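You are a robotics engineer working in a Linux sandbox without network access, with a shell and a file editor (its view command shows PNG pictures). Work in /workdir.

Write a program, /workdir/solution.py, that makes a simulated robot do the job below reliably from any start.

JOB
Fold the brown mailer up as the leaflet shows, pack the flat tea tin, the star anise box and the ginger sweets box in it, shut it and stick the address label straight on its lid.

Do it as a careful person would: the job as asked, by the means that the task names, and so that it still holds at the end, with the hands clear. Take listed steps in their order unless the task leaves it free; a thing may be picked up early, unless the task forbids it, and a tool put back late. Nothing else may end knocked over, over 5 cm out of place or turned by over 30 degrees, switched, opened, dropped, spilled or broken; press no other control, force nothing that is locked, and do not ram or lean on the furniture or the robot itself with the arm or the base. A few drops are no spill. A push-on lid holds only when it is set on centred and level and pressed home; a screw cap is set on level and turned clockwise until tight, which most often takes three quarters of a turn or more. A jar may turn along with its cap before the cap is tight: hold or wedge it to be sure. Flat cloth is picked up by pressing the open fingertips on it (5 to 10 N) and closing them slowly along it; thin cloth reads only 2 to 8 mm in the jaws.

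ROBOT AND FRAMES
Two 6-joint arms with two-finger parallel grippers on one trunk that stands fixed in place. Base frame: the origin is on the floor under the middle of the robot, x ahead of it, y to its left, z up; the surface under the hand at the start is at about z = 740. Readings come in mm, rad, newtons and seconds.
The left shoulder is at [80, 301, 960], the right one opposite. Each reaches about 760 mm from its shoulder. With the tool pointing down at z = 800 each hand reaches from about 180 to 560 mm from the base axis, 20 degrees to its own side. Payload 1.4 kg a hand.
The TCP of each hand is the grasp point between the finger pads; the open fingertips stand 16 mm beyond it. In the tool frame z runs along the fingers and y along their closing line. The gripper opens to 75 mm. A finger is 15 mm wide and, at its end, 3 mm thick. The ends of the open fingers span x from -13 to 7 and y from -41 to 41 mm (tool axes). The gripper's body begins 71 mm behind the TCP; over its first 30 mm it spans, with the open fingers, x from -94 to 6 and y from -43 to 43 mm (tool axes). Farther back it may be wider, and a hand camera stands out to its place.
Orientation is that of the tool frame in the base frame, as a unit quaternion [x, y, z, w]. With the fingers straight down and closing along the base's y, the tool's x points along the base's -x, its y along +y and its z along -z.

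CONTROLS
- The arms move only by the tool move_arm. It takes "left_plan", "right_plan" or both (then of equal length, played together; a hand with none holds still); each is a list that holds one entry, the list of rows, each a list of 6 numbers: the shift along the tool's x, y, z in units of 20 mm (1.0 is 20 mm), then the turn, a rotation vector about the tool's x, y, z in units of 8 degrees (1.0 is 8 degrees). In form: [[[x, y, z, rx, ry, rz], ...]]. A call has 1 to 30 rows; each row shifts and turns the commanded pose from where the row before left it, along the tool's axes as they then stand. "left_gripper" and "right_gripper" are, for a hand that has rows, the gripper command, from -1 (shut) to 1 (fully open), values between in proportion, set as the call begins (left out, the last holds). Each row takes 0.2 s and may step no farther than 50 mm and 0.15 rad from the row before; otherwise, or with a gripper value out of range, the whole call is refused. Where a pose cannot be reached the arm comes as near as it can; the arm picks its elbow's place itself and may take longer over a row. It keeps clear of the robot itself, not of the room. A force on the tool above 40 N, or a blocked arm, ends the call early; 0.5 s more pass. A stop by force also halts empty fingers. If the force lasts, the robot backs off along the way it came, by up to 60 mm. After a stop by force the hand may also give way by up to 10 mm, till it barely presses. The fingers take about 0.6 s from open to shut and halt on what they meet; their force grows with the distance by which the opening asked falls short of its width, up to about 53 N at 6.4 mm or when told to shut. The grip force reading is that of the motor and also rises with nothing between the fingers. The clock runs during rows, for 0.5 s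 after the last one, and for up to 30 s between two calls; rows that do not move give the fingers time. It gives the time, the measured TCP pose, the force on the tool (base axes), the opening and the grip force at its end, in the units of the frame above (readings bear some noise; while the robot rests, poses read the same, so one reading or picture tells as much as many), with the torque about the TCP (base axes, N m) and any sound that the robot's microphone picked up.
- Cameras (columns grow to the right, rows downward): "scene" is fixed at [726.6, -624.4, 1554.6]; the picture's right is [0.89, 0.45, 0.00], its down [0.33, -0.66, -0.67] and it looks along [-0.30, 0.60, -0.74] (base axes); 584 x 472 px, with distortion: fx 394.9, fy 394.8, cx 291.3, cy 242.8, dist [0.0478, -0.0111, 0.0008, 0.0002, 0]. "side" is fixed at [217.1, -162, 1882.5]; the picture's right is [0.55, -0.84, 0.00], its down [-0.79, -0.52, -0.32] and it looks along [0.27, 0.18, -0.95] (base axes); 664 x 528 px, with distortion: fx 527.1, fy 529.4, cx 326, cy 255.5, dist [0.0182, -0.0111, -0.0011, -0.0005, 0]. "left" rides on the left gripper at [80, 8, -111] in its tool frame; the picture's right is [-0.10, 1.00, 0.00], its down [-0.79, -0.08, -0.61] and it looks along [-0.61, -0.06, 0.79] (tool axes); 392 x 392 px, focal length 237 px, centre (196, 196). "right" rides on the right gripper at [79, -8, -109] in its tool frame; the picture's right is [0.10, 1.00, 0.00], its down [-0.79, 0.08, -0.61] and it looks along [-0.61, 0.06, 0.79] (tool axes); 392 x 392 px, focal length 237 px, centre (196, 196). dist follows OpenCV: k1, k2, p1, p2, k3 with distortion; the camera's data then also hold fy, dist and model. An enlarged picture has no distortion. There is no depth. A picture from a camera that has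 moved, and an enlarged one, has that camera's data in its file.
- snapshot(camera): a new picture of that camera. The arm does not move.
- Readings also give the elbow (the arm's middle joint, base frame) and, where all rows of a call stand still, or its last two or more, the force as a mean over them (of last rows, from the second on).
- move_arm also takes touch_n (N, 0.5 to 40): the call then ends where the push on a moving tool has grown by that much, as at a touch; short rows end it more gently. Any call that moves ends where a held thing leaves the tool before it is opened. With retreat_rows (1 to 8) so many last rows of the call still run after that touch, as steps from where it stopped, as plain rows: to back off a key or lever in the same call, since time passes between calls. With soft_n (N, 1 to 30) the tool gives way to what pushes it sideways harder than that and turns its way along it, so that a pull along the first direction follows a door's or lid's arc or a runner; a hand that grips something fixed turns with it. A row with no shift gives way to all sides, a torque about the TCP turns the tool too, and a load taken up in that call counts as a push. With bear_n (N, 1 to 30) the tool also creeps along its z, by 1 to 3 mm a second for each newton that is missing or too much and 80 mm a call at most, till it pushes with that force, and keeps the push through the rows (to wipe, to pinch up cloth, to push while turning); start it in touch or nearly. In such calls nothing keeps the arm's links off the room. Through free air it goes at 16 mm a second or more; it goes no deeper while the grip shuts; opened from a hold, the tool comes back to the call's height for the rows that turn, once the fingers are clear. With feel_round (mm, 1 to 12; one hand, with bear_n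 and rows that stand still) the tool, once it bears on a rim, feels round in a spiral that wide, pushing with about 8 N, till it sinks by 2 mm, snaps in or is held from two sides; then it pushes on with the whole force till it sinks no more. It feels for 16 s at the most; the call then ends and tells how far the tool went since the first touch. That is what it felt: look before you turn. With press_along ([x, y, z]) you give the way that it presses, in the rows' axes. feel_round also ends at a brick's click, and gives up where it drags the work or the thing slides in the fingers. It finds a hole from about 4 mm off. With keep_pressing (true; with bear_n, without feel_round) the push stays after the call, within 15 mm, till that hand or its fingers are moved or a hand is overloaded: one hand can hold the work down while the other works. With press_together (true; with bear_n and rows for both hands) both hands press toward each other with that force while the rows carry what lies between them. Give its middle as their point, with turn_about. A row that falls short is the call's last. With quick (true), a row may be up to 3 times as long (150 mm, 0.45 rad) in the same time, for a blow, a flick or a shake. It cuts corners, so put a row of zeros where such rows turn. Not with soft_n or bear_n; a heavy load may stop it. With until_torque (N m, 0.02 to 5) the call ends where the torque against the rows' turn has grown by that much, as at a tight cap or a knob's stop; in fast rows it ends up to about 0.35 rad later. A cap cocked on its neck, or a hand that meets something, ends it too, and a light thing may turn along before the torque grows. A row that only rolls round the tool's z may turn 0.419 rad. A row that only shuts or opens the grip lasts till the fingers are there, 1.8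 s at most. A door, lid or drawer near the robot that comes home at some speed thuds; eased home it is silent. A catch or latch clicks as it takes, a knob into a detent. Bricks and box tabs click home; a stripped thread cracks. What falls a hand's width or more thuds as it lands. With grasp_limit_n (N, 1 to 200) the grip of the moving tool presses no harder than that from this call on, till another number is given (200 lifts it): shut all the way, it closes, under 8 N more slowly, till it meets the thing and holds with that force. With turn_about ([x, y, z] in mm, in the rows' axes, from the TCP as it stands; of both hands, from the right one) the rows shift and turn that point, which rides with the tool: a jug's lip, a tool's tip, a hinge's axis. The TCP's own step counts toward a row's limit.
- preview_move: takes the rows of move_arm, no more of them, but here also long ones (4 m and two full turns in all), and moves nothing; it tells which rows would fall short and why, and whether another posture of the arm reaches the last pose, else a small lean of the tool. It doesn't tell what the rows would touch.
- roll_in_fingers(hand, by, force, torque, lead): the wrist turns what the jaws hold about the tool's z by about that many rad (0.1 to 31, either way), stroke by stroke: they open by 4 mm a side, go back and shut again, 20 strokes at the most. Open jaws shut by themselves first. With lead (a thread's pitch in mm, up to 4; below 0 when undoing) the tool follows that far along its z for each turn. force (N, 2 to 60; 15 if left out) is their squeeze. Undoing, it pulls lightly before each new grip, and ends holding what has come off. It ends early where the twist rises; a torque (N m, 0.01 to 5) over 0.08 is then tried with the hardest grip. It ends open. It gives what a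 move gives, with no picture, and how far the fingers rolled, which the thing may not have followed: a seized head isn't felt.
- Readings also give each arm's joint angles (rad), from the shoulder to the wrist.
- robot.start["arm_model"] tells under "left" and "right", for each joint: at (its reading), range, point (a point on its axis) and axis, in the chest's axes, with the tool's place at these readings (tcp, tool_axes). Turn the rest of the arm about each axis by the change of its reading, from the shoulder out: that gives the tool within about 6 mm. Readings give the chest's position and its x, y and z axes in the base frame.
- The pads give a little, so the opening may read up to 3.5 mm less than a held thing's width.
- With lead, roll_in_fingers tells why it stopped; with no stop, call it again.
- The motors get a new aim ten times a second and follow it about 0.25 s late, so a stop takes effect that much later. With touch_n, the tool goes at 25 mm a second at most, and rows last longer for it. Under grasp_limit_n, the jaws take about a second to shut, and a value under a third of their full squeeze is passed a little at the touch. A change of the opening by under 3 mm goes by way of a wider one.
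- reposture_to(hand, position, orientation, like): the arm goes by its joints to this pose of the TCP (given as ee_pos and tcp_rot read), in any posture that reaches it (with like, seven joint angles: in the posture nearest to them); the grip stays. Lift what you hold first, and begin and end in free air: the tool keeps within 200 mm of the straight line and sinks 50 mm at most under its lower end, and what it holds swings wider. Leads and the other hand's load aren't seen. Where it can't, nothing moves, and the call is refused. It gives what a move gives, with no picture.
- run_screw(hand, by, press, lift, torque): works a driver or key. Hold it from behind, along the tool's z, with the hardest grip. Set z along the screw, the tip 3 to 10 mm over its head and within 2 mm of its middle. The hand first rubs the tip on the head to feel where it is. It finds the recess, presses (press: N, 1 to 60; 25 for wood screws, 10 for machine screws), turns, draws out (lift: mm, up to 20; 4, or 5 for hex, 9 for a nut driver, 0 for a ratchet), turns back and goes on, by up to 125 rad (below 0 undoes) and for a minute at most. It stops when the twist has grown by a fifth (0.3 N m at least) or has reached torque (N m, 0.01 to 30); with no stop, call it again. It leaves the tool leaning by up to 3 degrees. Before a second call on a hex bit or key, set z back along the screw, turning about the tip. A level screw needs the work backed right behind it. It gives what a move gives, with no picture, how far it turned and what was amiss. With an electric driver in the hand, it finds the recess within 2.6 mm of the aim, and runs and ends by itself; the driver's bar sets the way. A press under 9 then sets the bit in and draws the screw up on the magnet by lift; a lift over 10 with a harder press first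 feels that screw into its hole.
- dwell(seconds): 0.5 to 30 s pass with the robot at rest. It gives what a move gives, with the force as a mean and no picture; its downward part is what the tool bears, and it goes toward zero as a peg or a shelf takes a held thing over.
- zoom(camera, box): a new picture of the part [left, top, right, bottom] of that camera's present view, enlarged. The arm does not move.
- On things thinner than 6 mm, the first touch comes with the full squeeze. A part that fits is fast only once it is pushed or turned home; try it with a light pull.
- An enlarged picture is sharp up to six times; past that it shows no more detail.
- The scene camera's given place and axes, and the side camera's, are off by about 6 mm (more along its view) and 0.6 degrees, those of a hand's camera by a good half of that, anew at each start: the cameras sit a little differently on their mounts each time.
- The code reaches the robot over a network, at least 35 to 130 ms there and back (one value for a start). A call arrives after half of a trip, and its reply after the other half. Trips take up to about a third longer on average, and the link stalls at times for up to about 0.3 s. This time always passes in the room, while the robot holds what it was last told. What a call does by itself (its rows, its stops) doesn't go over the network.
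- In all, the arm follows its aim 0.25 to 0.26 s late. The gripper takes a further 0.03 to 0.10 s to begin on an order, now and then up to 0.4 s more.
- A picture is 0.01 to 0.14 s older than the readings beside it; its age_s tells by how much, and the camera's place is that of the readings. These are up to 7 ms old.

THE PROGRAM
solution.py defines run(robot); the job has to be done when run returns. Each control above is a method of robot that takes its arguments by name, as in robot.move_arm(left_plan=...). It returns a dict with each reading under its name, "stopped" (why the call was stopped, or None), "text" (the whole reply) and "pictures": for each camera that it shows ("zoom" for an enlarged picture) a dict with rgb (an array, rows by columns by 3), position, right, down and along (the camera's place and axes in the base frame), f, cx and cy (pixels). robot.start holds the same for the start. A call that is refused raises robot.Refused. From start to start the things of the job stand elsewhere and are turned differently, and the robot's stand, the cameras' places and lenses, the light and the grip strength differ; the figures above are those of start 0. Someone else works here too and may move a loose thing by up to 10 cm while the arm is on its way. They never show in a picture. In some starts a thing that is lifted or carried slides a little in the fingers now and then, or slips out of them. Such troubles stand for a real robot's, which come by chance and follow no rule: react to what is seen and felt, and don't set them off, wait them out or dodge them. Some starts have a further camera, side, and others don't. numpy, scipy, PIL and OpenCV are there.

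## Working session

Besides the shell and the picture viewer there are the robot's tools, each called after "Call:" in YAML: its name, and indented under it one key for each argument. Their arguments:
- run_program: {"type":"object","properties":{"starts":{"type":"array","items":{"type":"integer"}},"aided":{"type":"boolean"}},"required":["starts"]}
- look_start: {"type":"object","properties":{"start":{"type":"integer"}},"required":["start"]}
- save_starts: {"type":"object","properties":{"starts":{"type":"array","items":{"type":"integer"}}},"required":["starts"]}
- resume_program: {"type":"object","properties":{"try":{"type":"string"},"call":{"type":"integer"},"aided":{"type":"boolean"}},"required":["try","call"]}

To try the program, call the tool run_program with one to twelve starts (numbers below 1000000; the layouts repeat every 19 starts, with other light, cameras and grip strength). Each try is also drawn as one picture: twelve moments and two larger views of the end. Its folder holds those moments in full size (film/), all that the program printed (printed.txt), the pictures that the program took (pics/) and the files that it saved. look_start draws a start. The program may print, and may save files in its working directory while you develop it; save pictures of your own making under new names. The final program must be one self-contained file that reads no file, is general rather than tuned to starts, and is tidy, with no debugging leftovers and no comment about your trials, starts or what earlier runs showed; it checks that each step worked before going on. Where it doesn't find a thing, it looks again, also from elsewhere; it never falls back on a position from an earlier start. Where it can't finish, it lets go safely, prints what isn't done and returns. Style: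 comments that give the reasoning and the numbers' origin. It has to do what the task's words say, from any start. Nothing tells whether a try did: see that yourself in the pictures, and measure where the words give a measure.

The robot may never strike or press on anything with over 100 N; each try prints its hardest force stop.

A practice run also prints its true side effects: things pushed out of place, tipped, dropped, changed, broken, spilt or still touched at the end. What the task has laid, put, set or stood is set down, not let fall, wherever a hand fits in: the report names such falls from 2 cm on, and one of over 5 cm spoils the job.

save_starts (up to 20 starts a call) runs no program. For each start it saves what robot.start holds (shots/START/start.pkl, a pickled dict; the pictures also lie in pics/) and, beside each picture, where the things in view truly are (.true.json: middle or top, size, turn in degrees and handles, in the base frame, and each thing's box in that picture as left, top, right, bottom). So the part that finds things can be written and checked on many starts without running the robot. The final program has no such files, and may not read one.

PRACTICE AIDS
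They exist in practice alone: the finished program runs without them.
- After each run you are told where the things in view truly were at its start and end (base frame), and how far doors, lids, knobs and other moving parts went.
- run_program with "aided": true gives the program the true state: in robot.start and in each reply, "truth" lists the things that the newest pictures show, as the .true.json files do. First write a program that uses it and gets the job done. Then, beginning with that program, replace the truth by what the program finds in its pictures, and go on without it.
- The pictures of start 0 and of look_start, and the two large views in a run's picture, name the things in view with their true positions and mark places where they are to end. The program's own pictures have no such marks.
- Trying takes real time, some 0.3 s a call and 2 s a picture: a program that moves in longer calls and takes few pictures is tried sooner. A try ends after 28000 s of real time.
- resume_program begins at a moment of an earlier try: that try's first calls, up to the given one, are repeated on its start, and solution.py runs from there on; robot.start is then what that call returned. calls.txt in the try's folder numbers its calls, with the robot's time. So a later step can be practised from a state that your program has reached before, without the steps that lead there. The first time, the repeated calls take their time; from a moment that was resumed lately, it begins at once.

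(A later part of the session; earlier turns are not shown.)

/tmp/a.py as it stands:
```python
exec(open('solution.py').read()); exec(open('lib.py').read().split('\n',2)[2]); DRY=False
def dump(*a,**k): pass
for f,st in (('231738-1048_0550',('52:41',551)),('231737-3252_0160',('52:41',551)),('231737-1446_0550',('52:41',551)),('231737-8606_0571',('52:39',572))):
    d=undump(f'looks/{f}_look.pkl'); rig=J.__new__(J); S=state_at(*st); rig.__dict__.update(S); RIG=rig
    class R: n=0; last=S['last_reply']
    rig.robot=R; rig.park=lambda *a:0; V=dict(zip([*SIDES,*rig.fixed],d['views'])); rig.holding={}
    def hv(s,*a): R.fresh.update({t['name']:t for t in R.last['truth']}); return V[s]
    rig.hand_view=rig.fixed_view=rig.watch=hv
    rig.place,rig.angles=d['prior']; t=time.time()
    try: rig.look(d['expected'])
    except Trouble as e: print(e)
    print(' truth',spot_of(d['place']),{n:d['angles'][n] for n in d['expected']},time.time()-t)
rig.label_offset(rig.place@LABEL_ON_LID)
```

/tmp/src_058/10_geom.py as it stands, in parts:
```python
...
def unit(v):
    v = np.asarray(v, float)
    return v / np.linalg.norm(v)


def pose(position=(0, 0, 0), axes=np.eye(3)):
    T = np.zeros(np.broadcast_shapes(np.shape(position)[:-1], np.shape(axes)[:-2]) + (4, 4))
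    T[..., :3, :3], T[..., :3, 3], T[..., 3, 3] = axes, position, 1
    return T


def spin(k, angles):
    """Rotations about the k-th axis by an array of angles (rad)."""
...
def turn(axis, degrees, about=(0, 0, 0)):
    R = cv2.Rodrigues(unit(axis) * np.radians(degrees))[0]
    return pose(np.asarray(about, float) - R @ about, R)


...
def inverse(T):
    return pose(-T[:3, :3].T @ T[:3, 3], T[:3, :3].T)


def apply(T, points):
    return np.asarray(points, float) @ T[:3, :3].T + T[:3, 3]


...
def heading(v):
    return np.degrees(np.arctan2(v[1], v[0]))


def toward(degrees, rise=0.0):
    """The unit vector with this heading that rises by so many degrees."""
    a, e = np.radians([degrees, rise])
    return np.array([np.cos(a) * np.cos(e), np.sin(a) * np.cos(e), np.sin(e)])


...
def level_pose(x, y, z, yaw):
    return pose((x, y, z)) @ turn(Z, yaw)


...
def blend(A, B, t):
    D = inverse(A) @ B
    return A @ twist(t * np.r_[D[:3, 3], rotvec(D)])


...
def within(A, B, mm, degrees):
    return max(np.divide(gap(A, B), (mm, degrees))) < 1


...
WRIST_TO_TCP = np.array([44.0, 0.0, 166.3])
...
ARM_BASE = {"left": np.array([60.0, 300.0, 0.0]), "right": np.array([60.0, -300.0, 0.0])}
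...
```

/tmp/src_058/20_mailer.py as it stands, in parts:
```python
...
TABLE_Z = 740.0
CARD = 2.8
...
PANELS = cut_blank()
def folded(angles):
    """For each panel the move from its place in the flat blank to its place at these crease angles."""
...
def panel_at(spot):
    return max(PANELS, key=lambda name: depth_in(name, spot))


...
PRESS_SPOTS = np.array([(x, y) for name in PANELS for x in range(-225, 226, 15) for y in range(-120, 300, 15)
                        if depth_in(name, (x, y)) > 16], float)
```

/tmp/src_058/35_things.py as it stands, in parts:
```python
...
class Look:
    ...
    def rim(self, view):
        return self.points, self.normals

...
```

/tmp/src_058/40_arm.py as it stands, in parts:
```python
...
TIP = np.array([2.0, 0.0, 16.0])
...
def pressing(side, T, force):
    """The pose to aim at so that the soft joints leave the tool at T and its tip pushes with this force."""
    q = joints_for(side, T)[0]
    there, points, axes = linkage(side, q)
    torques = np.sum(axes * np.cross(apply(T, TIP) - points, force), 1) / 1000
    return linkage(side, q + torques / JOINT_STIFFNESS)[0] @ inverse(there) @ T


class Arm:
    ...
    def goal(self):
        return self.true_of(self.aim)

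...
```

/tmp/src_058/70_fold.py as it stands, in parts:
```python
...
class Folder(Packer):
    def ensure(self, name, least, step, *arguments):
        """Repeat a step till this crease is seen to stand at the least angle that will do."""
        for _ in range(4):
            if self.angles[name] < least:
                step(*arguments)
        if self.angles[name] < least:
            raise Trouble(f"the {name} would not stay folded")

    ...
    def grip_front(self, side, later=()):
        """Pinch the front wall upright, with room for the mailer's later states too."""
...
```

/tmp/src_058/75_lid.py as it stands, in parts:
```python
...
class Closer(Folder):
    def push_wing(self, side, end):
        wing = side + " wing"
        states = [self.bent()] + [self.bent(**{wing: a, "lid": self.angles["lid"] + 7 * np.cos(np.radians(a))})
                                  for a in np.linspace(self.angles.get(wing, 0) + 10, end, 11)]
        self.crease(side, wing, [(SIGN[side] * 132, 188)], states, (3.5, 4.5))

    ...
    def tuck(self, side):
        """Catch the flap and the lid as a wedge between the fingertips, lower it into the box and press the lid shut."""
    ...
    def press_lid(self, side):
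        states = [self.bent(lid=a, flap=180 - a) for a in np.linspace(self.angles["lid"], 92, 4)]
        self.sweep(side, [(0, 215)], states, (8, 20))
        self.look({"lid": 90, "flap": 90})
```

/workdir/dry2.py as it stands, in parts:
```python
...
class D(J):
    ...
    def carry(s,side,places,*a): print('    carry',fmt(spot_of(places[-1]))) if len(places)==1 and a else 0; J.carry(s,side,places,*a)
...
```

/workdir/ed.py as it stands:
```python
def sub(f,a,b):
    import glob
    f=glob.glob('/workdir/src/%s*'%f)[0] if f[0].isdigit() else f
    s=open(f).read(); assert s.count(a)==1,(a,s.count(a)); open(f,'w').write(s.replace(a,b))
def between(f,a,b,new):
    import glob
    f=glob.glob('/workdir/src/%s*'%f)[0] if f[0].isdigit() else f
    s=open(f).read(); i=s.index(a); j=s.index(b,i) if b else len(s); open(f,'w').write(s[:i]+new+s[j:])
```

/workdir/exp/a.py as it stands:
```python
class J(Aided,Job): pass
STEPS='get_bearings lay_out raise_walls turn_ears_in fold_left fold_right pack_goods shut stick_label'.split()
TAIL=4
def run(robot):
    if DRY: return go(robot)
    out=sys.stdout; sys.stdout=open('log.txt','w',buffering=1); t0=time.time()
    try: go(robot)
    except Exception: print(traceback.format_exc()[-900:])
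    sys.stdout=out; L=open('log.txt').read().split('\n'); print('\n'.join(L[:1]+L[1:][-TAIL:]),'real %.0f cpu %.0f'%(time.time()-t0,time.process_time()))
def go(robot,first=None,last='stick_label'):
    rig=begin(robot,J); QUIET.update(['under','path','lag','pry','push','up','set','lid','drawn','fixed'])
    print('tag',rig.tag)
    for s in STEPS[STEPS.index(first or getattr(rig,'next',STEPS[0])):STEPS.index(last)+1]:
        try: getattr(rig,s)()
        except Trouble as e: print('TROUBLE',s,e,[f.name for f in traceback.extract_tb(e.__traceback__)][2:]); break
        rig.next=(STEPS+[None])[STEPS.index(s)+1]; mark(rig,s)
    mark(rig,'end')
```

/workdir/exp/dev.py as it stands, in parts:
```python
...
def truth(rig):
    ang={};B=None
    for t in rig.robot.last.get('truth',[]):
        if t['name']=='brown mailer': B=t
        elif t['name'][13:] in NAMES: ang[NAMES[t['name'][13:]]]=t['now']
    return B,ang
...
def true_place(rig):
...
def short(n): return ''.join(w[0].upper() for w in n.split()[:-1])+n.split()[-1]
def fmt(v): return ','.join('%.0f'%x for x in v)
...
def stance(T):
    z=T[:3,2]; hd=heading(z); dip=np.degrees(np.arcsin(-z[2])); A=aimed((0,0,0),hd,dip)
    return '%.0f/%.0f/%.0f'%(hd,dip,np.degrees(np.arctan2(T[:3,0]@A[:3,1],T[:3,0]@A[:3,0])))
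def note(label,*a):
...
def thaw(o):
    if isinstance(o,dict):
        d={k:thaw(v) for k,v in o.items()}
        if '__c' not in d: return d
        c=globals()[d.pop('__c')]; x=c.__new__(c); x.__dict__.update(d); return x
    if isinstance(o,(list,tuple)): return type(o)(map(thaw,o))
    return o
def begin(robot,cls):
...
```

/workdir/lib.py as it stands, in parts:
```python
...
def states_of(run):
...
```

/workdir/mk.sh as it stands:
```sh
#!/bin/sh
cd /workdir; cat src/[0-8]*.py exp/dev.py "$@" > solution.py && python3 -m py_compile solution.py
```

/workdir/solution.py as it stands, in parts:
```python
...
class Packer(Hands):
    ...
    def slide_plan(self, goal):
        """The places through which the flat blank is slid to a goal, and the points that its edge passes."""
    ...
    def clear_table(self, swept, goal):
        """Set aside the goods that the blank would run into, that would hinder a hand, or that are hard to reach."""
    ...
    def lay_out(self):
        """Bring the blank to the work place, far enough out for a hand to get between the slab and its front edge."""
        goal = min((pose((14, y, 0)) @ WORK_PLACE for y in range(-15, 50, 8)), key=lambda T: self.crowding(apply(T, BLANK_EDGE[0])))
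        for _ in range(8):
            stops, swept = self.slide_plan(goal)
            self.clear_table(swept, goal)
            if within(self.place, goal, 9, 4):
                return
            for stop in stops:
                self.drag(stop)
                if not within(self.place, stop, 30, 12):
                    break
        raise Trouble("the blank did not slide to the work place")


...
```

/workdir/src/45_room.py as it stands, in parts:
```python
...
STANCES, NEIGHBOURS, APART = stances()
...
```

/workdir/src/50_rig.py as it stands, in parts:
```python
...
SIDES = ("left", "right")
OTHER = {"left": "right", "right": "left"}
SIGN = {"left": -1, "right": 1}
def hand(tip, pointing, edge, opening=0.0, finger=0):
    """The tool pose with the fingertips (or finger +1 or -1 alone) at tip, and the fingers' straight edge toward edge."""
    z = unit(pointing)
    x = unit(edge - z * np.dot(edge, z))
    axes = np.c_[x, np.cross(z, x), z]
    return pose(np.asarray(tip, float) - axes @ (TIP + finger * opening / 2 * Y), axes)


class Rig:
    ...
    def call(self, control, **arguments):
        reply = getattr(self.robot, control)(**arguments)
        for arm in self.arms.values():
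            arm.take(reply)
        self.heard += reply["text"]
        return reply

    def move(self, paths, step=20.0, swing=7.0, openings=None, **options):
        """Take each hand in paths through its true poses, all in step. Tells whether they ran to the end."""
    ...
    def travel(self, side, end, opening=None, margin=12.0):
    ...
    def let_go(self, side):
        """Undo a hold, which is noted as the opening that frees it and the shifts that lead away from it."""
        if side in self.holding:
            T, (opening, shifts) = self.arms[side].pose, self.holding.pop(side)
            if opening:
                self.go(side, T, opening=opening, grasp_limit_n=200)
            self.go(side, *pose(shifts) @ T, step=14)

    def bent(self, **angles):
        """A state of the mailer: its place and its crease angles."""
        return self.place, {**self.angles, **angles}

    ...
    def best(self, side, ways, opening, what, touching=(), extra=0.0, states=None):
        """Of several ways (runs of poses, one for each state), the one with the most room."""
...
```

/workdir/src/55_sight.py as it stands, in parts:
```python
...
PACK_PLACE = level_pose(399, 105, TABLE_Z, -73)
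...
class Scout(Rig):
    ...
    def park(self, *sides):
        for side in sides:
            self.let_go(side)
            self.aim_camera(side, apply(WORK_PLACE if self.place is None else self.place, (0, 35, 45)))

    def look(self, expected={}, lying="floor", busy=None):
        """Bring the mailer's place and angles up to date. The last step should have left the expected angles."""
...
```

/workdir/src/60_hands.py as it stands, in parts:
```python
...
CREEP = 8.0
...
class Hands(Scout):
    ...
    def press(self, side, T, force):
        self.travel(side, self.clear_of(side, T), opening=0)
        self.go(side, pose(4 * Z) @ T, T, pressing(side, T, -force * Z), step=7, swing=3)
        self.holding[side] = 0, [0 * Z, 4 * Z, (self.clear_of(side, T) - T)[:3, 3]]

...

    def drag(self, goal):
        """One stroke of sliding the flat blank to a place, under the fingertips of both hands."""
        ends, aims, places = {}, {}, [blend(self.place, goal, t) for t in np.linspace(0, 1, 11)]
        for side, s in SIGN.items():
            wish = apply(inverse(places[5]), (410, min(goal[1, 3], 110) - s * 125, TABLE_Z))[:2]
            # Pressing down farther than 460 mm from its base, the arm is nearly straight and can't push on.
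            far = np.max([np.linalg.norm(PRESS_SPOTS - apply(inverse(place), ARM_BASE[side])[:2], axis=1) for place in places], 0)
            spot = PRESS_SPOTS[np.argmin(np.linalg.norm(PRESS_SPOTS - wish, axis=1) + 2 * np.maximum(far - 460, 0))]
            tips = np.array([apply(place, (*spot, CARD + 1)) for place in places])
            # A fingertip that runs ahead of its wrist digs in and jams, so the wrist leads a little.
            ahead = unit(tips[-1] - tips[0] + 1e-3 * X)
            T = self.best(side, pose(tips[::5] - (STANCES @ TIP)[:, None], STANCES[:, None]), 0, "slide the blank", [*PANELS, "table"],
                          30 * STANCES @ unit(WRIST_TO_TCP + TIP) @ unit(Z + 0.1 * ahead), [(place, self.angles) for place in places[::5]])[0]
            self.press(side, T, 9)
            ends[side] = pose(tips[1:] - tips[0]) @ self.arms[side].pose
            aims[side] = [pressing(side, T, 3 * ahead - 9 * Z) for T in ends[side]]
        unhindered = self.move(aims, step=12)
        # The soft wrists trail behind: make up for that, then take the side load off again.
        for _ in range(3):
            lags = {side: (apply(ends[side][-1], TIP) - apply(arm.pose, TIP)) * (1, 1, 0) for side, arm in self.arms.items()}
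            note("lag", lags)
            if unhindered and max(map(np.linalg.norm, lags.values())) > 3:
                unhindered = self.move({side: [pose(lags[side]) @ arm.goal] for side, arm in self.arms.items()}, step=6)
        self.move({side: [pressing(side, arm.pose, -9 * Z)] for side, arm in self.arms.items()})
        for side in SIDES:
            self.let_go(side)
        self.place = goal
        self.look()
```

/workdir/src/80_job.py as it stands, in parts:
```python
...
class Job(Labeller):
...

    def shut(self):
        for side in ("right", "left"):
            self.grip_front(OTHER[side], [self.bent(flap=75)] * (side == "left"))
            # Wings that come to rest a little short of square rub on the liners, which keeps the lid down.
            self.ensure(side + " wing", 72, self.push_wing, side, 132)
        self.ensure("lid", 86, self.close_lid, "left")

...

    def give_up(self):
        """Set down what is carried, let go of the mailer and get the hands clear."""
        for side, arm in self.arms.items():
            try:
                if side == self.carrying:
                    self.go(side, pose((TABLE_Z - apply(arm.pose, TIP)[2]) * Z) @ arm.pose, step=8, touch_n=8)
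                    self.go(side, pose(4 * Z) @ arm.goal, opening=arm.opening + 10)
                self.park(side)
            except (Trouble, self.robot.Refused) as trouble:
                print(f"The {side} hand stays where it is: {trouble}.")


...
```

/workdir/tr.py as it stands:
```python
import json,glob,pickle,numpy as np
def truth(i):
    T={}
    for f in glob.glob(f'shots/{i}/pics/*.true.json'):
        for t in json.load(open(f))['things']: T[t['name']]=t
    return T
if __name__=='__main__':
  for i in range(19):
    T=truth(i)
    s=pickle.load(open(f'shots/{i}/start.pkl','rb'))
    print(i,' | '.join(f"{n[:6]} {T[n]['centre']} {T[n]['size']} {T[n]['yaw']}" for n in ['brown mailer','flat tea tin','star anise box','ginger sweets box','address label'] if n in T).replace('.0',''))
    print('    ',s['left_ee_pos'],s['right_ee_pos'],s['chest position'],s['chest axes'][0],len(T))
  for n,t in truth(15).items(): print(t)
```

```bash
cd /workdir; cat > /tmp/tk.py <<'EOF'
import sys
exec(open('lib.py').read())
for R in sys.argv[1:]:
  for d in sorted(glob.glob('runs/%03d_start*'%int(R))):
    s=d.split('start')[1]; L=[l for l in open(d+'/log.txt') if 'look wedged' in l]
    if not L: continue
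    n0=int(L[0].split()[0][1:]); o=[]
    for n,S in states_of(R+':'+s):
        if n==n0+1: o.append('W%.0f,%.0f'%(S['ANG']['left wing'],S['ANG']['right wing']))
        if n0+3<=n<=n0+7:
            S=thaw(S); a=S['arms']['left']; B=inverse(S['place']); e=apply(B@a.pose,TIP)-apply(B@a.goal,TIP)
            o.append('%.0f/%.0f e%s F%.0f'%(S['ANG']['lid'],S['ANG']['flap'],fmt(e[1:]),a.force[2]))
    print(R,s,' | '.join(o))
EOF
python3 /tmp/tk.py 58 59; awk '/== get_b/{f=1} f' runs/059_start76/log.txt | grep -v found | cut -c1-100; grep -E 'found (feed|leaf)' runs/059_start76/log.txt
```

```text
58 43 W88,88 | 43/139 e11,8 F4 | 61/139 e8,10 F4 | 65/134 e10,8 F5 | 66/125 e12,8 F1 | 66/113 e13,7 F4
58 47 W89,86 | 49/135 e11,9 F5 | 66/135 e8,10 F7 | 68/128 e11,9 F2 | 70/116 e11,8 F0 | 72/104 e12,7 F4
58 57 W85,88 | 49/135 e6,8 F4 | 66/134 e5,8 F5 | 67/125 e7,8 F1 | 70/113 e8,6 F3 | 72/103 e9,5 F2
58 58 W90,85 | 48/135 e8,10 F4 | 65/135 e6,11 F1 | 65/125 e9,11 F-1 | 66/118 e10,11 F2 | 68/105 e11,10 F3
58 61 W88,84 | 51/133 e5,7 F3 | 67/133 e2,9 F5 | 68/125 e4,8 F3 | 70/113 e6,7 F3 | 71/104 e7,6 F3
58 64 W89,89 | 49/136 e7,7 F2 | 66/136 e4,8 F6 | 68/127 e8,7 F0 | 69/116 e9,7 F3 | 71/103 e8,5 F4
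58 68 W91,85 | 48/135 e8,8 F6 | 65/136 e6,9 F5 | 68/128 e8,7 F1 | 68/118 e10,8 F2 | 70/104 e10,6 F2
58 70 W88,89 | 49/134 e8,7 F3 | 66/134 e5,8 F4 | 69/125 e7,6 F1 | 70/116 e7,6 F2 | 71/104 e9,5 F2
58 72 W88,92 | 48/136 e9,8 F4 | 66/136 e7,9 F5 | 67/126 e10,9 F1 | 68/113 e11,7 F3 | 71/104 e10,5 F4
58 73 W85,91 | 50/133 e4,6 F5 | 68/133 e2,7 F6 | 69/124 e4,6 F-1 | 72/110 e3,5 F1 | 73/102 e5,4 F2
58 74 W85,88 | 49/135 e10,8 F4 | 65/135 e7,11 F4 | 68/127 e9,9 F-0 | 68/119 e11,9 F4 | 70/105 e12,7 F5
59 78 W80,84 | 32/140 e12,13 F6 | 50/141 e9,15 F4 | 39/138 e19,19 F5 | 30/131 e26,20 F13 | 29/118 e33,21 F15
59 79 W79,83 | 29/141 e10,12 F6 | 49/141 e8,14 F5 | 36/137 e19,18 F6 | 32/129 e28,19 F12 | 31/118 e36,20 F15
59 82 W80,84 | 28/137 e8,10 F4 | 46/141 e9,14 F3 | 34/133 e18,18 F7 | 28/129 e27,21 F13 | 27/115 e35,21 F13
59 83 W80,83 | 17/141 e0,0 F5 | 18/141 e0,0 F3 | 18/141 e0,0 F3 | 18/141 e0,0 F3 | 16/135 e0,0 F3
59 84 W81,83 | 27/143 e8,8 F4 | 45/137 e8,12 F8 | 34/137 e18,17 F6 | 30/130 e27,20 F12 | 28/106 e36,21 F14
59 86 W75,87 | 20/148 e15,14 F6 | 21/169 e29,42 F22 | 20/157 e34,33 F20 | 20/134 e38,28 F20 | 20/124 e39,24 F21
59 87 W82,84 | 28/141 e8,11 F2 | 46/140 e8,13 F9 | 35/138 e20,18 F13 | 28/129 e26,20 F11 | 26/106 e37,22 F13
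59 88 W84,84 | 49/134 e8,7 F2 | 66/135 e6,7 F4 | 67/127 e8,8 F1 | 70/116 e8,6 F3 | 71/103 e8,5 F5
59 90 W77,84 | 20/150 e16,17 F8 | 21/170 e28,46 F19 | 20/152 e29,33 F18 | 20/137 e31,28 F19 | 20/118 e34,25 F19
59 93 W83,84 | 46/136 e8,7 F2 | 64/137 e6,8 F6 | 66/132 e7,8 F-0 | 66/121 e9,8 F4 | 69/107 e10,5 F3
59 94 W80,84 | 29/141 e11,16 F2 | 32/142 e0,0 F-2 | 47/141 e8,21 F7 | 39/140 e20,24 F4 | 37/136 e25,23 F6
#83 == get_bearings t=168: box 465,142,741 y118
#88 gripped: |l tip 313,-38,27 err -0,1,-2 F -1,-1,-3 op 44.6
#99 gripped: |l tip 198,-221,30 err -0,1,-3 F -1,-0,-2 op 47.7
#120 look drag: 437,202,142 sh 82
#137 look drag: 392,225,176 sh 9 ERR 20,2,21
#137 look drag: 411,219,155 sh 81
#154 look drag: 387,222,170 sh 77
#159 gripped: box 389,223,742 y170 |l tip -146,-264,27 err 1,3,-3 F -0,1,-2 op 47.4
#180 look drag: 392,231,-160 sh 13 ERR 1,17,13
#180 look drag: 391,248,-172 sh 85
#197 look drag: 368,235,-157 sh 75
#213 look drag: 342,194,-118 sh 9 ERR 23,4,22
#213 look drag: 357,212,-140 sh 81
#230 look drag: 376,171,-115 sh 87
#247 look drag: 402,139,-96 sh 46
#264 look drag: 412,132,-90 sh 93
#280 look drag: 414,132,-90 sh 92
TROUBLE lay_out the blank did not slide to the work place []
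#281 == end t=539: box 416,132,742 y-89
    found feeder err 2,-2,1 sh 74,76,75,86
    found leafle at 767,-209,-84 sh 43,19,11,17
```

```bash
cd /workdir; cat > /tmp/dg.py <<'EOF'
import sys
exec(open('lib.py').read())
a,b=map(int,sys.argv[2:4])
for n,S in states_of(sys.argv[1]):
    if a<=n<=b:
        S=thaw(S); r=S['last_reply']; t=next((t for t in r.get('truth',[]) if t['name']=='brown mailer'),None); s=f'#{n} '+(f"{fmt(t['centre'])} y{t['yaw']:.0f}" if t else '')
        for h in SIDES:
            A=S['arms'][h]; p=apply(A.pose,TIP)
            if p[2]<760: s+=f' |{h[0]} {fmt(p-740*Z)} e {fmt(p-apply(A.goal,TIP))} F {fmt(A.force)} {stance(A.pose)}'
        if '|' in s: print(s)
EOF
python3 /tmp/dg.py 59:76 120 137;  python3 /tmp/dg.py 59:76 247 280; grep 'look drag' runs/058_start57/log.txt | cut -c1-60 | tr '\n' ';'
```

```text
#122 439,203,741 y142 |l 431,223,3 e 3,-2,4 F -4,1,6 61/78/166
#123 439,203,741 y142 |l 431,223,3 e 3,-2,4 F -1,1,7 61/78/167
#124 439,203,741 y142 |l 431,223,3 e 3,-2,4 F -2,0,6 61/78/167 |r 280,-22,3 e -0,0,3 F -3,-2,6 121/78/-149
#125 421,213,741 y153 |l 396,238,3 e 26,-10,5 F 4,-1,6 51/77/156 |r 420,-53,1 e -20,-7,3 F -9,-5,2 134/77/-136
#126 413,220,741 y155 |l 385,243,3 e 24,-8,5 F 4,-1,7 53/78/158 |r 447,-44,1 e -3,-7,3 F -5,-5,2 118/80/-152
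#127 413,220,741 y155 |l 384,243,2 e 20,-7,4 F -0,0,11 56/78/162 |r 434,-42,1 e -1,-5,4 F 6,3,3 116/80/-155
#128 413,220,741 y155 |l 384,242,2 e 16,-7,5 F 0,1,10 60/78/166 |r 433,-42,1 e 2,-4,3 F 7,2,6 112/80/-160
#129 413,220,741 y155 |l 386,241,3 e 8,-3,4 F -2,2,6 58/78/163 |r 433,-44,-0 e 3,0,5 F 3,3,7 111/80/-161
#130 413,220,741 y155 |r 433,-44,-0 e 3,0,5 F 4,2,8 111/80/-160
#249 404,140,741 y-97 |l 414,257,3 e 5,-2,3 F 2,-1,10 -60/77/-166
#250 404,140,741 y-97 |l 414,257,3 e 5,-2,3 F 1,-0,8 -60/77/-166
#251 404,140,741 y-97 |l 414,257,3 e 5,-2,3 F 1,-2,9 -60/77/-166 |r 355,6,2 e 1,3,4 F -2,-3,9 60/78/-150
#252 411,135,741 y-92 |l 410,249,3 e 17,7,5 F 3,4,9 -55/77/-160 |r 400,-13,2 e -22,4,5 F -9,-2,9 75/79/-134
#253 413,134,741 y-91 |l 409,247,2 e 21,8,5 F 4,3,12 -50/77/-156 |r 411,-15,2 e -26,-0,5 F -9,-3,9 79/80/-130
#254 414,133,741 y-91 |l 408,247,3 e 23,8,5 F 6,4,8 -50/77/-155 |r 414,-15,2 e -28,-4,5 F -11,-4,10 81/81/-129
#255 415,133,741 y-90 |l 407,246,3 e 24,7,5 F 4,4,8 -49/77/-154 |r 416,-14,2 e -27,-8,5 F -8,-6,10 78/82/-131
#256 415,133,741 y-90 |l 409,247,2 e 10,1,4 F -4,1,12 -46/77/-150 |r 413,-14,2 e -1,4,6 F 5,2,11 79/82/-131
#257 415,133,741 y-90 |r 413,-14,2 e -1,4,6 F 3,3,10 79/82/-131
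#266 414,133,741 y-90 |l 412,251,2 e 8,-1,3 F -2,-1,11 -60/78/-150
#267 414,133,741 y-90 |l 412,251,2 e 8,-1,3 F -3,-0,11 -60/78/-150
#268 414,133,741 y-90 |l 412,251,2 e 8,-1,3 F -2,0,12 -60/78/-150 |r 379,-5,2 e 0,3,4 F -3,-3,8 61/78/-164
#269 415,133,741 y-90 |l 410,248,2 e 21,4,6 F 3,2,12 -57/78/-148 |r 398,-11,2 e -22,2,5 F -7,-1,9 78/79/-147
#270 416,133,741 y-90 |l 409,248,2 e 24,4,6 F 4,3,9 -55/77/-145 |r 411,-13,2 e -26,-1,5 F -8,-3,9 80/80/-144
#271 416,132,741 y-89 |l 409,248,2 e 26,5,5 F 4,4,11 -51/77/-141 |r 414,-13,2 e -26,-4,5 F -9,-4,8 79/80/-145
#272 416,132,741 y-89 |l 412,248,2 e 11,0,5 F 0,1,13 -48/77/-138 |r 413,-11,2 e 1,5,6 F 2,1,9 80/80/-145
#273 416,132,741 y-89 |r 413,-11,2 e 1,5,6 F 2,1,9 80/80/-145
#126 look drag: 434,206,145 sh 83;#143 look drag: 417,222,175 sh 82;#158 look drag: 401,222,-155 sh 80;#175 look drag: 395,170,-113 sh 5 ERR 5,39,34;#175 look drag: 378,206,-147 sh 81;#192 look drag: 363,174,-121 sh 81;#209 look drag: 406,129,-92 sh 92;#225 look drag: 422,123,-85 sh 90;
```

```bash
cd /workdir; cat > /tmp/dg2.py <<'EOF'
import sys
exec(open('lib.py').read())
rows=[]
class R_: pass
for R in sys.argv[1:]:
  for d in sorted(glob.glob('runs/%03d_start*'%int(R))):
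    s=d.split('start')[1]; seq=[]
    for n,S in states_of(R+':'+s):
        if S.get('next')!='lay_out': continue
        if len(S['holding'])==2:
            S=thaw(S); g=R_(); g.robot=R_(); g.robot.last=S['last_reply']; g.offset=S['offset']; g.place=S['place']
            if truth(g)[0] is None: continue
            P=S['offset']@true_place(g); seq.append((n,P,{h:(S['arms'][h].pose,S['arms'][h].goal,S['arms'][h].force) for h in SIDES}))
        elif seq:
            if len(seq)>1:
              (n0,P0,A),(n1,P1,B)=seq[0],seq[-1]; M=seq[1][2]
              for h in SIDES:
                a,b=apply(A[h][0],TIP),apply(B[h][0],TIP); la,lb=apply(inverse(P0),a),apply(inverse(P1),b); mv=b-a
                rows.append((np.linalg.norm((lb-la)[:2]),np.linalg.norm(mv[:2]),f'{R}:{s}#{n0}',h[0],short(panel_at(la[:2])),fmt(la[:2]),'dir %.0f'%heading(mv),'tool %.0f'%heading(A[h][0][:3,:3].T@mv),'down',fmt(-100*M[h][0][2,:2]),'Fz %.0f'%M[h][2][2],'dz %.1f'%(apply(M[h][0],TIP)-apply(M[h][1],TIP))[2],'rot %.0f'%heading((inverse(P0)@P1)[:3,0])))
            seq=[]
rows=[r for r in rows if r[1]>25]
rows.sort(key=lambda r:-r[0]/r[1]); print(len(rows),sum(r[0]/r[1]>.25 for r in rows))
for r in rows[:22]+rows[-40::3]: print('%.0f/%.0f'%r[:2],*r[2:])
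EOF
python3 /tmp/dg2.py 58 59
```

```text
116 48
33/36 59:76#268 r Rwall 137,-33 dir -12 tool -122 down 16,-11 Fz 9 dz 5.2 rot 1
126/147 58:57#162 r Rliner 196,31 dir -50 tool -49 down 40,-17 Fz 8 dz 4.5 rot 7
122/154 59:76#124 r flap -14,273 dir -8 tool -83 down 16,-15 Fz 2 dz 3.2 rot 14
106/143 59:94#160 r Rliner 197,33 dir -40 tool -10 down 42,-4 Fz 5 dz 4.4 rot 7
111/154 59:94#143 r Rliner 212,33 dir -55 tool 7 down 40,-2 Fz 3 dz 4.6 rot 8
53/87 59:76#141 r lid -14,229 dir -7 tool -128 down 14,-9 Fz 8 dz 4.4 rot 15
75/125 59:94#177 r Rliner 198,32 dir -30 tool -104 down 16,-9 Fz 5 dz 3.0 rot 13
77/134 59:76#201 r Rwing 122,197 dir -9 tool -126 down 13,-8 Fz 7 dz 5.4 rot 17
35/64 59:76#251 r Rwall 137,-32 dir -19 tool -131 down 13,-14 Fz 9 dz 5.5 rot 6
54/102 59:76#184 r Rwing 107,212 dir -22 tool -128 down 13,-12 Fz 7 dz 4.8 rot 16
87/173 59:76#169 r flap 60,272 dir 5 tool -96 down 16,-14 Fz 7 dz 6.0 rot 17
14/31 59:76#201 l floor -44,16 dir -142 tool -127 down 18,-14 Fz 8 dz 5.2 rot 17
75/170 59:76#234 r Rliner 198,-1 dir -20 tool -115 down 18,-7 Fz 4 dz 2.8 rot 18
15/34 59:87#120 l Lwall -121,-16 dir -168 tool -102 down 18,-13 Fz 3 dz 6.1 rot 6
12/28 58:72#162 r Rwall 122,-16 dir -14 tool -121 down 16,-7 Fz 7 dz 4.2 rot 5
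20/47 59:76#141 l floor -13,-13 dir 168 tool 87 down 20,10 Fz 8 dz 4.8 rot 15
14/34 59:76#184 l floor -27,16 dir -164 tool -106 down 18,-14 Fz 8 dz 5.2 rot 16
13/33 58:68#125 l Lwall -118,-16 dir -168 tool -102 down 18,-14 Fz 7 dz 5.6 rot 6
12/30 58:43#128 r Rwall 119,-17 dir 1 tool 134 down 16,12 Fz 10 dz 4.8 rot 3
20/51 59:94#194 r Rliner 198,32 dir -32 tool -118 down 15,-13 Fz 6 dz 4.8 rot 14
13/38 58:57#147 l floor -14,-15 dir 179 tool -89 down 18,-14 Fz 8 dz 6.1 rot 31
13/40 59:94#126 l floor 46,30 dir -111 tool -143 down 20,-7 Fz 4 dz 4.4 rot 22
26/121 59:79#141 r Rwall 121,-16 dir 34 tool -124 down 15,-14 Fz 6 dz 4.4 rot 20
19/91 59:79#124 r floor 76,30 dir 49 tool 176 down 12,-5 Fz 10 dz 2.4 rot 15
23/111 59:90#122 r floor 73,-31 dir 114 tool 125 down 17,3 Fz 8 dz 5.7 rot -21
18/93 59:93#138 r Rwall 120,-15 dir 22 tool 127 down 14,15 Fz 8 dz 4.8 rot 14
12/61 59:94#245 r Rwall 139,-17 dir -45 tool -105 down 16,-13 Fz 8 dz 6.0 rot 5
8/46 59:78#118 l Lwall -121,14 dir -74 tool -121 down 18,-7 Fz 12 dz 2.9 rot 8
10/57 58:64#101 r Rwall 120,-13 dir 39 tool 111 down 15,14 Fz 10 dz 4.7 rot 31
13/75 58:73#146 l Lwall -134,-3 dir 98 tool 112 down 17,13 Fz 8 dz 4.9 rot 18
13/78 59:79#124 l Lwall -134,-31 dir 103 tool 107 down 17,15 Fz 10 dz 5.5 rot 15
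9/58 59:83#110 r Rwall 121,-15 dir 37 tool 113 down 16,14 Fz 7 dz 5.0 rot 33
21/134 59:83#110 l Lwall -135,-31 dir 156 tool 99 down 19,10 Fz 8 dz 4.6 rot 33
12/82 59:93#123 r RBear 120,89 dir 39 tool 155 down 15,7 Fz 9 dz 3.8 rot 9
11/82 58:74#123 r RBear 120,88 dir 39 tool 155 down 15,7 Fz 10 dz 3.6 rot 9
11/88 58:57#114 r Lwing -105,197 dir 22 tool 128 down 14,15 Fz 10 dz 4.8 rot 28
```

```bash
cd /workdir; PYTHONPATH=. python3 - <<'EOF'
from ed import *
between('60','    def drag(self, goal):','','''    def drag(self, goal):
        """One stroke of sliding the flat blank to a place, under the fingertips of both hands."""
        tracks, ends, aims, places = {}, {}, {}, [blend(self.place, goal, t) for t in np.linspace(0, 1, 11)]
        for side, s in SIGN.items():
            wish = apply(inverse(places[5]), (410, min(goal[1, 3], 110) - s * 125, TABLE_Z))[:2]
            # Pressing down farther than 460 mm from its base, the arm is nearly straight and can't push on.
            far = np.max([np.linalg.norm(PRESS_SPOTS - apply(inverse(place), ARM_BASE[side])[:2], axis=1) for place in places], 0)
            spot = PRESS_SPOTS[np.argmin(np.linalg.norm(PRESS_SPOTS - wish, axis=1) + 2 * np.maximum(far - 460, 0))]
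            tracks[side] = np.array([apply(place, (*spot, CARD + 1)) for place in places])
        # The blank pivots about the finger that moves less. That one presses lightly, or it would brake the turn.
        lengths = {side: np.linalg.norm(tips[-1] - tips[0]) + 1 for side, tips in tracks.items()}
        loads = {side: 4 + 9 * (lengths[side] / max(lengths.values())) ** 2 for side in SIDES}
        for side, tips in tracks.items():
            # A fingertip that runs ahead of its wrist digs in and jams, so the wrist leads a little.
            ahead = unit(tips[-1] - tips[0] + 1e-3 * X)
            T = self.best(side, pose(tips[::5] - (STANCES @ TIP)[:, None], STANCES[:, None]), 0, "slide the blank", [*PANELS, "table"],
                          30 * STANCES @ unit(WRIST_TO_TCP + TIP) @ unit(Z + 0.1 * ahead), [(place, self.angles) for place in places[::5]])[0]
            self.press(side, T, loads[side])
            ends[side] = pose(tips[1:] - tips[0]) @ self.arms[side].pose
            aims[side] = [pressing(side, T, loads[side] * (ahead / 3 - Z)) for T in ends[side]]
        unhindered = self.move(aims, step=12)
        # The soft wrists trail behind: make up for that, then take the side load off again.
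        for _ in range(3):
            lags = {side: (apply(ends[side][-1], TIP) - apply(arm.pose, TIP)) * (1, 1, 0) for side, arm in self.arms.items()}
            note("lag", lags)
            if unhindered and max(map(np.linalg.norm, lags.values())) > 3:
                unhindered = self.move({side: [pose(lags[side]) @ arm.goal] for side, arm in self.arms.items()}, step=6)
        self.move({side: [pressing(side, arm.pose, -loads[side] * Z)] for side, arm in self.arms.items()})
        for side in SIDES:
            self.let_go(side)
        self.place = goal
        self.look()
''')
sub('65','''        for _ in range(8):
            stops, swept = self.slide_plan(goal)
            self.clear_table(swept, goal)
            if within(self.place, goal, 9, 4):
''','''        for attempt in range(14):
            stops, swept = self.slide_plan(goal)
            self.clear_table(swept, goal)
            if within(self.place, goal, max(9, 1.3 * attempt), max(4, 0.6 * attempt)):
''')
sub('80','''            # Wings that come to rest a little short of square rub on the liners, which keeps the lid down.
            self.ensure(side + " wing", 72, self.push_wing, side, 132)
''','''            self.ensure(side + " wing", 72, self.push_wing, side, 142)
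''')
between('80','    def shut(self):','    def give_up','''    def turn_wings_in(self, end):
        """A wing has to come to rest at 83 degrees or more, or it lands on the side wall's rim."""
        for side in ("right", "left"):
            self.grip_front(OTHER[side], [self.bent(flap=75)] * (side == "left"))
            if not within(self.place, PACK_PLACE, 22, 8):
                self.carry(OTHER[side], [PACK_PLACE])
            self.push_wing(side, end)
            self.ensure(side + " wing", 76, self.push_wing, side, end + 3)

    def shut(self):
        self.turn_wings_in(142)
        self.ensure("lid", 86, self.close_lid, "left")

    def close_lid(self, side):
        flap_tip = apply(folded(self.angles)["flap"], (0, 305, 0))
        if flap_tip[1] > -68 and flap_tip[2] < 64:
            return self.press_lid(side)
        if OTHER[side] not in self.holding and self.angles["lid"] < 20:
            self.grip_front(OTHER[side], [self.bent(flap=75)])
        self.ensure("flap", 46, self.bend_flap, side)
        self.tuck(side)

''')
EOF
sed -n 1,200p src/20_mailer.py | grep -n -A22 'PANELS = \|^def mailer\|^def panels' | head -50
```

```text
40:PANELS = cut_blank()
41-
42-
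43-def folded(angles):
44-    """For each panel the move from its place in the flat blank to its place at these crease angles."""
45-    moves = {"floor": np.eye(4)}
46-    for name, (parent, crease, axis, _) in PANELS.items():
47-        if parent:
48-            moves[name] = moves[parent] @ turn(axis, angles.get(name, 0.0), (*crease, CARD / 2))
49-    return moves
50-
51-
52-def depth_in(panel, spot):
53-    return cv2.pointPolygonTest(np.array(PANELS[panel][3], np.float32), (float(spot[0]), float(spot[1])), True)
54-
55-
56-def panel_at(spot):
57-    return max(PANELS, key=lambda name: depth_in(name, spot))
58-
59-
60-def panel_rims(spacing):
61-    """Points along all the panels' outlines in the flat blank, their outward normals and their panels' numbers."""
62-    rims = []
```

```bash
cd /workdir; PYTHONPATH=. python3 - <<'EOF'
from ed import *
between('75','    def tuck(self, side):','    def press_lid','''    def turn_wings_in(self, end):
        """A wing has to come to rest at 83 degrees or more, or it lands on the side wall's rim."""
        for side in ("right", "left"):
            self.grip_front(OTHER[side], [self.bent(flap=75)] * (side == "left"))
            if not within(self.place, PACK_PLACE, 25, 8):
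                self.carry(OTHER[side], [PACK_PLACE])
            self.push_wing(side, end)
            self.ensure(side + " wing", 74, self.push_wing, side, end + 3)

    def tuck(self, side):
        """Catch the flap and the lid as a wedge between the fingertips, lower it into the box and press the lid shut."""
        s, arm, lid, rest = SIGN[side], self.arms[side], self.angles["lid"], self.angles["flap"]

        def behind_flap(a, opening, tilt):
            on_flap = spin(0, np.radians(a)) @ (0, np.interp(a, (90, 126), (51, 47)), -CARD / 2)
            return (0, 242.8, CARD / 2) + on_flap - spin(0, np.radians(-tilt)) @ Z * opening

        # Each stage: the angles of lid and flap, the opening, the hand's tilt off the lid and its outer fingertip.
        wedge = behind_flap(126, 42, 20)
        catch = [(lid, max(a, rest), 62, 0, behind_flap(a, 62, 0)) for a in (rest - 14, max(60, rest - 8), 85, 107, 124)]
        catch += [(max(lid, 5), 126, 50, 10, behind_flap(126, 50, 10)), (max(lid, 10), 126, 46, 20, wedge)]
        # The flap is squeezed no more than it needs: what spring it keeps is what holds the lid shut.
        lower = [(a, 126, opening, 20, wedge) for a, opening in ((20, 46), (36, 46), (52, 45), (68, 43)) if a > lid]
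        on_lid = wedge * (1, 1, 0)
        release = [(a, 110, opening, dip + a - 90, on_lid) for a, opening, dip in ((70, 45, 58), (72, 51, 68), (74, 58, 76), (77, 68, 80))]
        stages = catch + lower + release + [(a, 180 - a, 68, a - 10, on_lid) for a in (84, 90)]
        # Pulled by the lid, the back comes upright. By then the other hand is out of the way.
        backs = np.interp([stage[0] for stage in stages], (10, 20), (self.angles["back"], 90))
        states = [(*self.bent(lid=a, flap=b, back=backs[k]), k >= len(catch)) for k, (a, b, *_) in enumerate(stages)]
        choices = [(lean, flip) for lean in (20, 30, 40, 47) for flip in (1, -1)]
        ways = [[self.place @ folded(angles)["lid"] @ pose(tip) @ turn(X, -tilt) @ hand((0, 0, opening / 2), toward(-90 - s * lean), flip * X)
                 for (_, angles, _), (_, _, opening, tilt, tip) in zip(states, stages)] for lean, flip in choices]
        way = self.best(side, ways, [stage[2] for stage in stages], "tuck the flap in", ("flap", "lid"), [c[0] / 40 for c in choices], states)
        self.travel(side, way[0], opening=62)
        way = inverse(self.place) @ way
        for k, (angle, _, opening, *_) in list(enumerate(stages))[1:]:
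            if k == len(catch) and not self.wedged(side, catch[-1][0]):
                return self.leave_wedge(side, catch[-1][0], 60)
            T, frame = self.place @ way[k], self.place @ folded(states[k][1])["lid"]
            push = -4 * Z if k < len(catch) else 4 * frame[:3, 2] - np.interp(angle, (20, 60), (5, 0)) * frame[:3, 1]
            aim = pressing(side, T, push)
            # The call ends early where the flap slips off the finger, as it is meant to.
            if not self.go(side, aim, opening=opening, step=8, swing=5):
                self.go(side, aim, opening=opening)
            note("swept" if k in (2, 4, 6, 8, 10, 12, 14) else "lid", side)
            # The lid's spring keeps the fingers 6 to 11 mm above their aim; a wing that rides on its rim, 17 or more.
            if angle == release[0][0] and apply(arm.pose, TIP)[2] - apply(aim, TIP)[2] > 14.5:
                self.go(side, *self.place @ way[k - 1:len(catch) - 2:-1], step=8, swing=5)
                self.leave_wedge(side, 15, 80)
                return self.turn_wings_in(148)
        self.go(side, *(pressing(side, T, -force * Z) for force in (8, 14)), step=4)
        self.call("dwell", seconds=CREEP)
        self.go(side, T, pose(10 * Z) @ T, step=3)
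        self.go(side, pose(70 * Z) @ T, opening=75)
        self.angles["back"] = 90.0
        self.look({"lid": 90, "flap": 90})

    def wedged(self, side, lid):
        """Take the other hand out of the lid's way, and tell by its camera whether this one has caught the flap."""
        self.let_go(OTHER[side])
        self.look({"lid": lid, "flap": 125}, busy=side)
        return self.angles["flap"] > 100

    def leave_wedge(self, side, lid, flap):
        self.holding[side] = 75, [-50 * self.arms[side].pose[:3, 2]]
        self.let_go(side)
        self.look({"lid": lid, "flap": flap})

''')
between('80','    def turn_wings_in','    def shut','')
EOF
cat > exp/b.py <<'EOF'
def go(robot):
    rig=begin(robot,J); QUIET.update(['under','lag','pry','push','up','set','lid','drawn','fixed'])
    rig.holding={}; rig.place=level_pose(375,100,740,-72); rig.angles.update(lid=float(os.environ.get('LID',22)),flap=84.,back=87.); rig.park('left','right')
    rig.turn_wings_in(148); rig.close_lid('left')
EOF
./mk.sh exp/a.py exp/b.py; export OMP_NUM_THREADS=1; grep -n 'look bend_p' runs/059_start88/log.txt | tail -1; (LID=25 python3 dry.py 59:88 $(( $(grep 'look bend_p' runs/059_start88/log.txt | tail -1 | cut -d' ' -f1 | tr -d '#') + 1 )) 2>&1 | cut -c1-200 | tail -22 & python3 dry2.py lay_out lay_out 0 | tail -4; wait)
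```

```text
135:#512 look bend_p: 404,105,-73 sh 65 back=82 lid=1 flap=55 Rwall=83/90
    drag 390,217 -145
    drag 384,194 -113
    drag 426,122 -81
    77 calls 172 s cpu 8
    -53/57/-180
    55/56/180
    55/56/180
    -72/85/-180 WHY -72/85/-180 room 53 q -39,26,115,32,-4,-29 own 95 | front -0@4,14 | flap -8@-44,-112
    l hold the front wall cost max 11.9 at 0, mean 11.9
Traceback (most recent call last):
  File "/workdir/dry.py", line 32, in <module>
    t0=time.time(); m=Mock(); run(m); print('dry ok: %d calls, %.0f s, cpu %.0f'%(m.n-n,m.t-t,time.time()-t0))
                              ~~~^^^
  File "<string>", line 2358, in run
  File "<string>", line 2374, in go
  File "<string>", line 1868, in turn_wings_in
  File "<string>", line 1730, in grip_front
  File "<string>", line 1008, in travel
Trouble: the left hand found no way to [311. 110. 855.]
```

```bash
cd /workdir; export OMP_NUM_THREADS=1; (LID=18 python3 dry.py 59:88 513 2>&1 | cut -c1-150 | grep -v '^    -*[0-9]*/[-0-9/ ]*$' | tail -12 & LID=8 python3 dry.py 59:88 513 2>&1 | cut -c1-150 | grep -v '^    -*[0-9]*/[-0-9/ ]*$'| tail -12 >/tmp/d1.txt; wait); echo; cat /tmp/d1.txt
```

```text
    l tuck the flap in cost max 431.6 at 2, mean 154.9
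Traceback (most recent call last):
  File "/workdir/dry.py", line 32, in <module>
    t0=time.time(); m=Mock(); run(m); print('dry ok: %d calls, %.0f s, cpu %.0f'%(m.n-n,m.t-t,time.time()-t0))
                              ~~~^^^
  File "<string>", line 2358, in run
  File "<string>", line 2374, in go
  File "<string>", line 2166, in close_lid
  File "<string>", line 1897, in tuck
  File "<string>", line 1040, in best
  File "<string>", line 1030, in checked
Trouble: the left hand has no room to tuck the flap in

    l tuck the flap in cost max 32.1 at 4, mean 9.3
Traceback (most recent call last):
  File "/workdir/dry.py", line 32, in <module>
    t0=time.time(); m=Mock(); run(m); print('dry ok: %d calls, %.0f s, cpu %.0f'%(m.n-n,m.t-t,time.time()-t0))
                              ~~~^^^
  File "<string>", line 2358, in run
  File "<string>", line 2374, in go
  File "<string>", line 2166, in close_lid
  File "<string>", line 1897, in tuck
  File "<string>", line 1040, in best
  File "<string>", line 1030, in checked
Trouble: the left hand has no room to tuck the flap in
```

```bash
cd /workdir; PYTHONPATH=. python3 - <<'EOF'
from ed import *
sub('80','''        if OTHER[side] not in self.holding and self.angles["lid"] < 20:
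            self.grip_front(OTHER[side], [self.bent(flap=75)])
''','''        # The box has to be held unless the flap lies about level, so that the push on it goes down into the table.
        if self.angles["lid"] + self.angles["flap"] > 78:
            self.park(OTHER[side])
            self.look()
        elif OTHER[side] not in self.holding:
            self.grip_front(OTHER[side], [self.bent(flap=75)])
''')
EOF
./mk.sh exp/a.py exp/b.py; export OMP_NUM_THREADS=1; (LID=18 python3 dry.py 59:88 513 2>&1 | cut -c1-250 | grep -v '^    -*[0-9]*/[-0-9/ ]*$' | tail -12 & LID=8 python3 dry.py 59:88 513 2>&1 | cut -c1-250 | grep -v '^    -*[0-9]*/[-0-9/ ]*$'| tail -12 >/tmp/d1.txt; wait); echo; cat /tmp/d1.txt
```

```text
    -72/80/180 WHY -72/80/180 room 55 q -38,22,120,27,-7,-30 own 90 | front -0@-3,14 | flap -1@-44,-112
    l hold the front wall cost max 3.5 at 0, mean 3.5
    108/80/180 WHY 108/80/180 room 41 q 54,46,80,44,10,54 own 98 | front -0@4,14 | flap -2@-44,-112
    r hold the front wall cost max 4.5 at 1, mean 4.0
dry ok: 48 calls, 124 s, cpu 13

dry ok: 48 calls, 117 s, cpu 12
```

```bash
cd /workdir; ./mk.sh exp/a.py; export OMP_NUM_THREADS=1; python3 dry2.py shut stick_label 3 2>&1 | tail -4 | cut -c1-150
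```

```text
    r hold the front wall cost max 2.4 at 1, mean 1.9
    cam -9,98,177
    cam -9,54,176
    86 calls 233 s cpu 9
```

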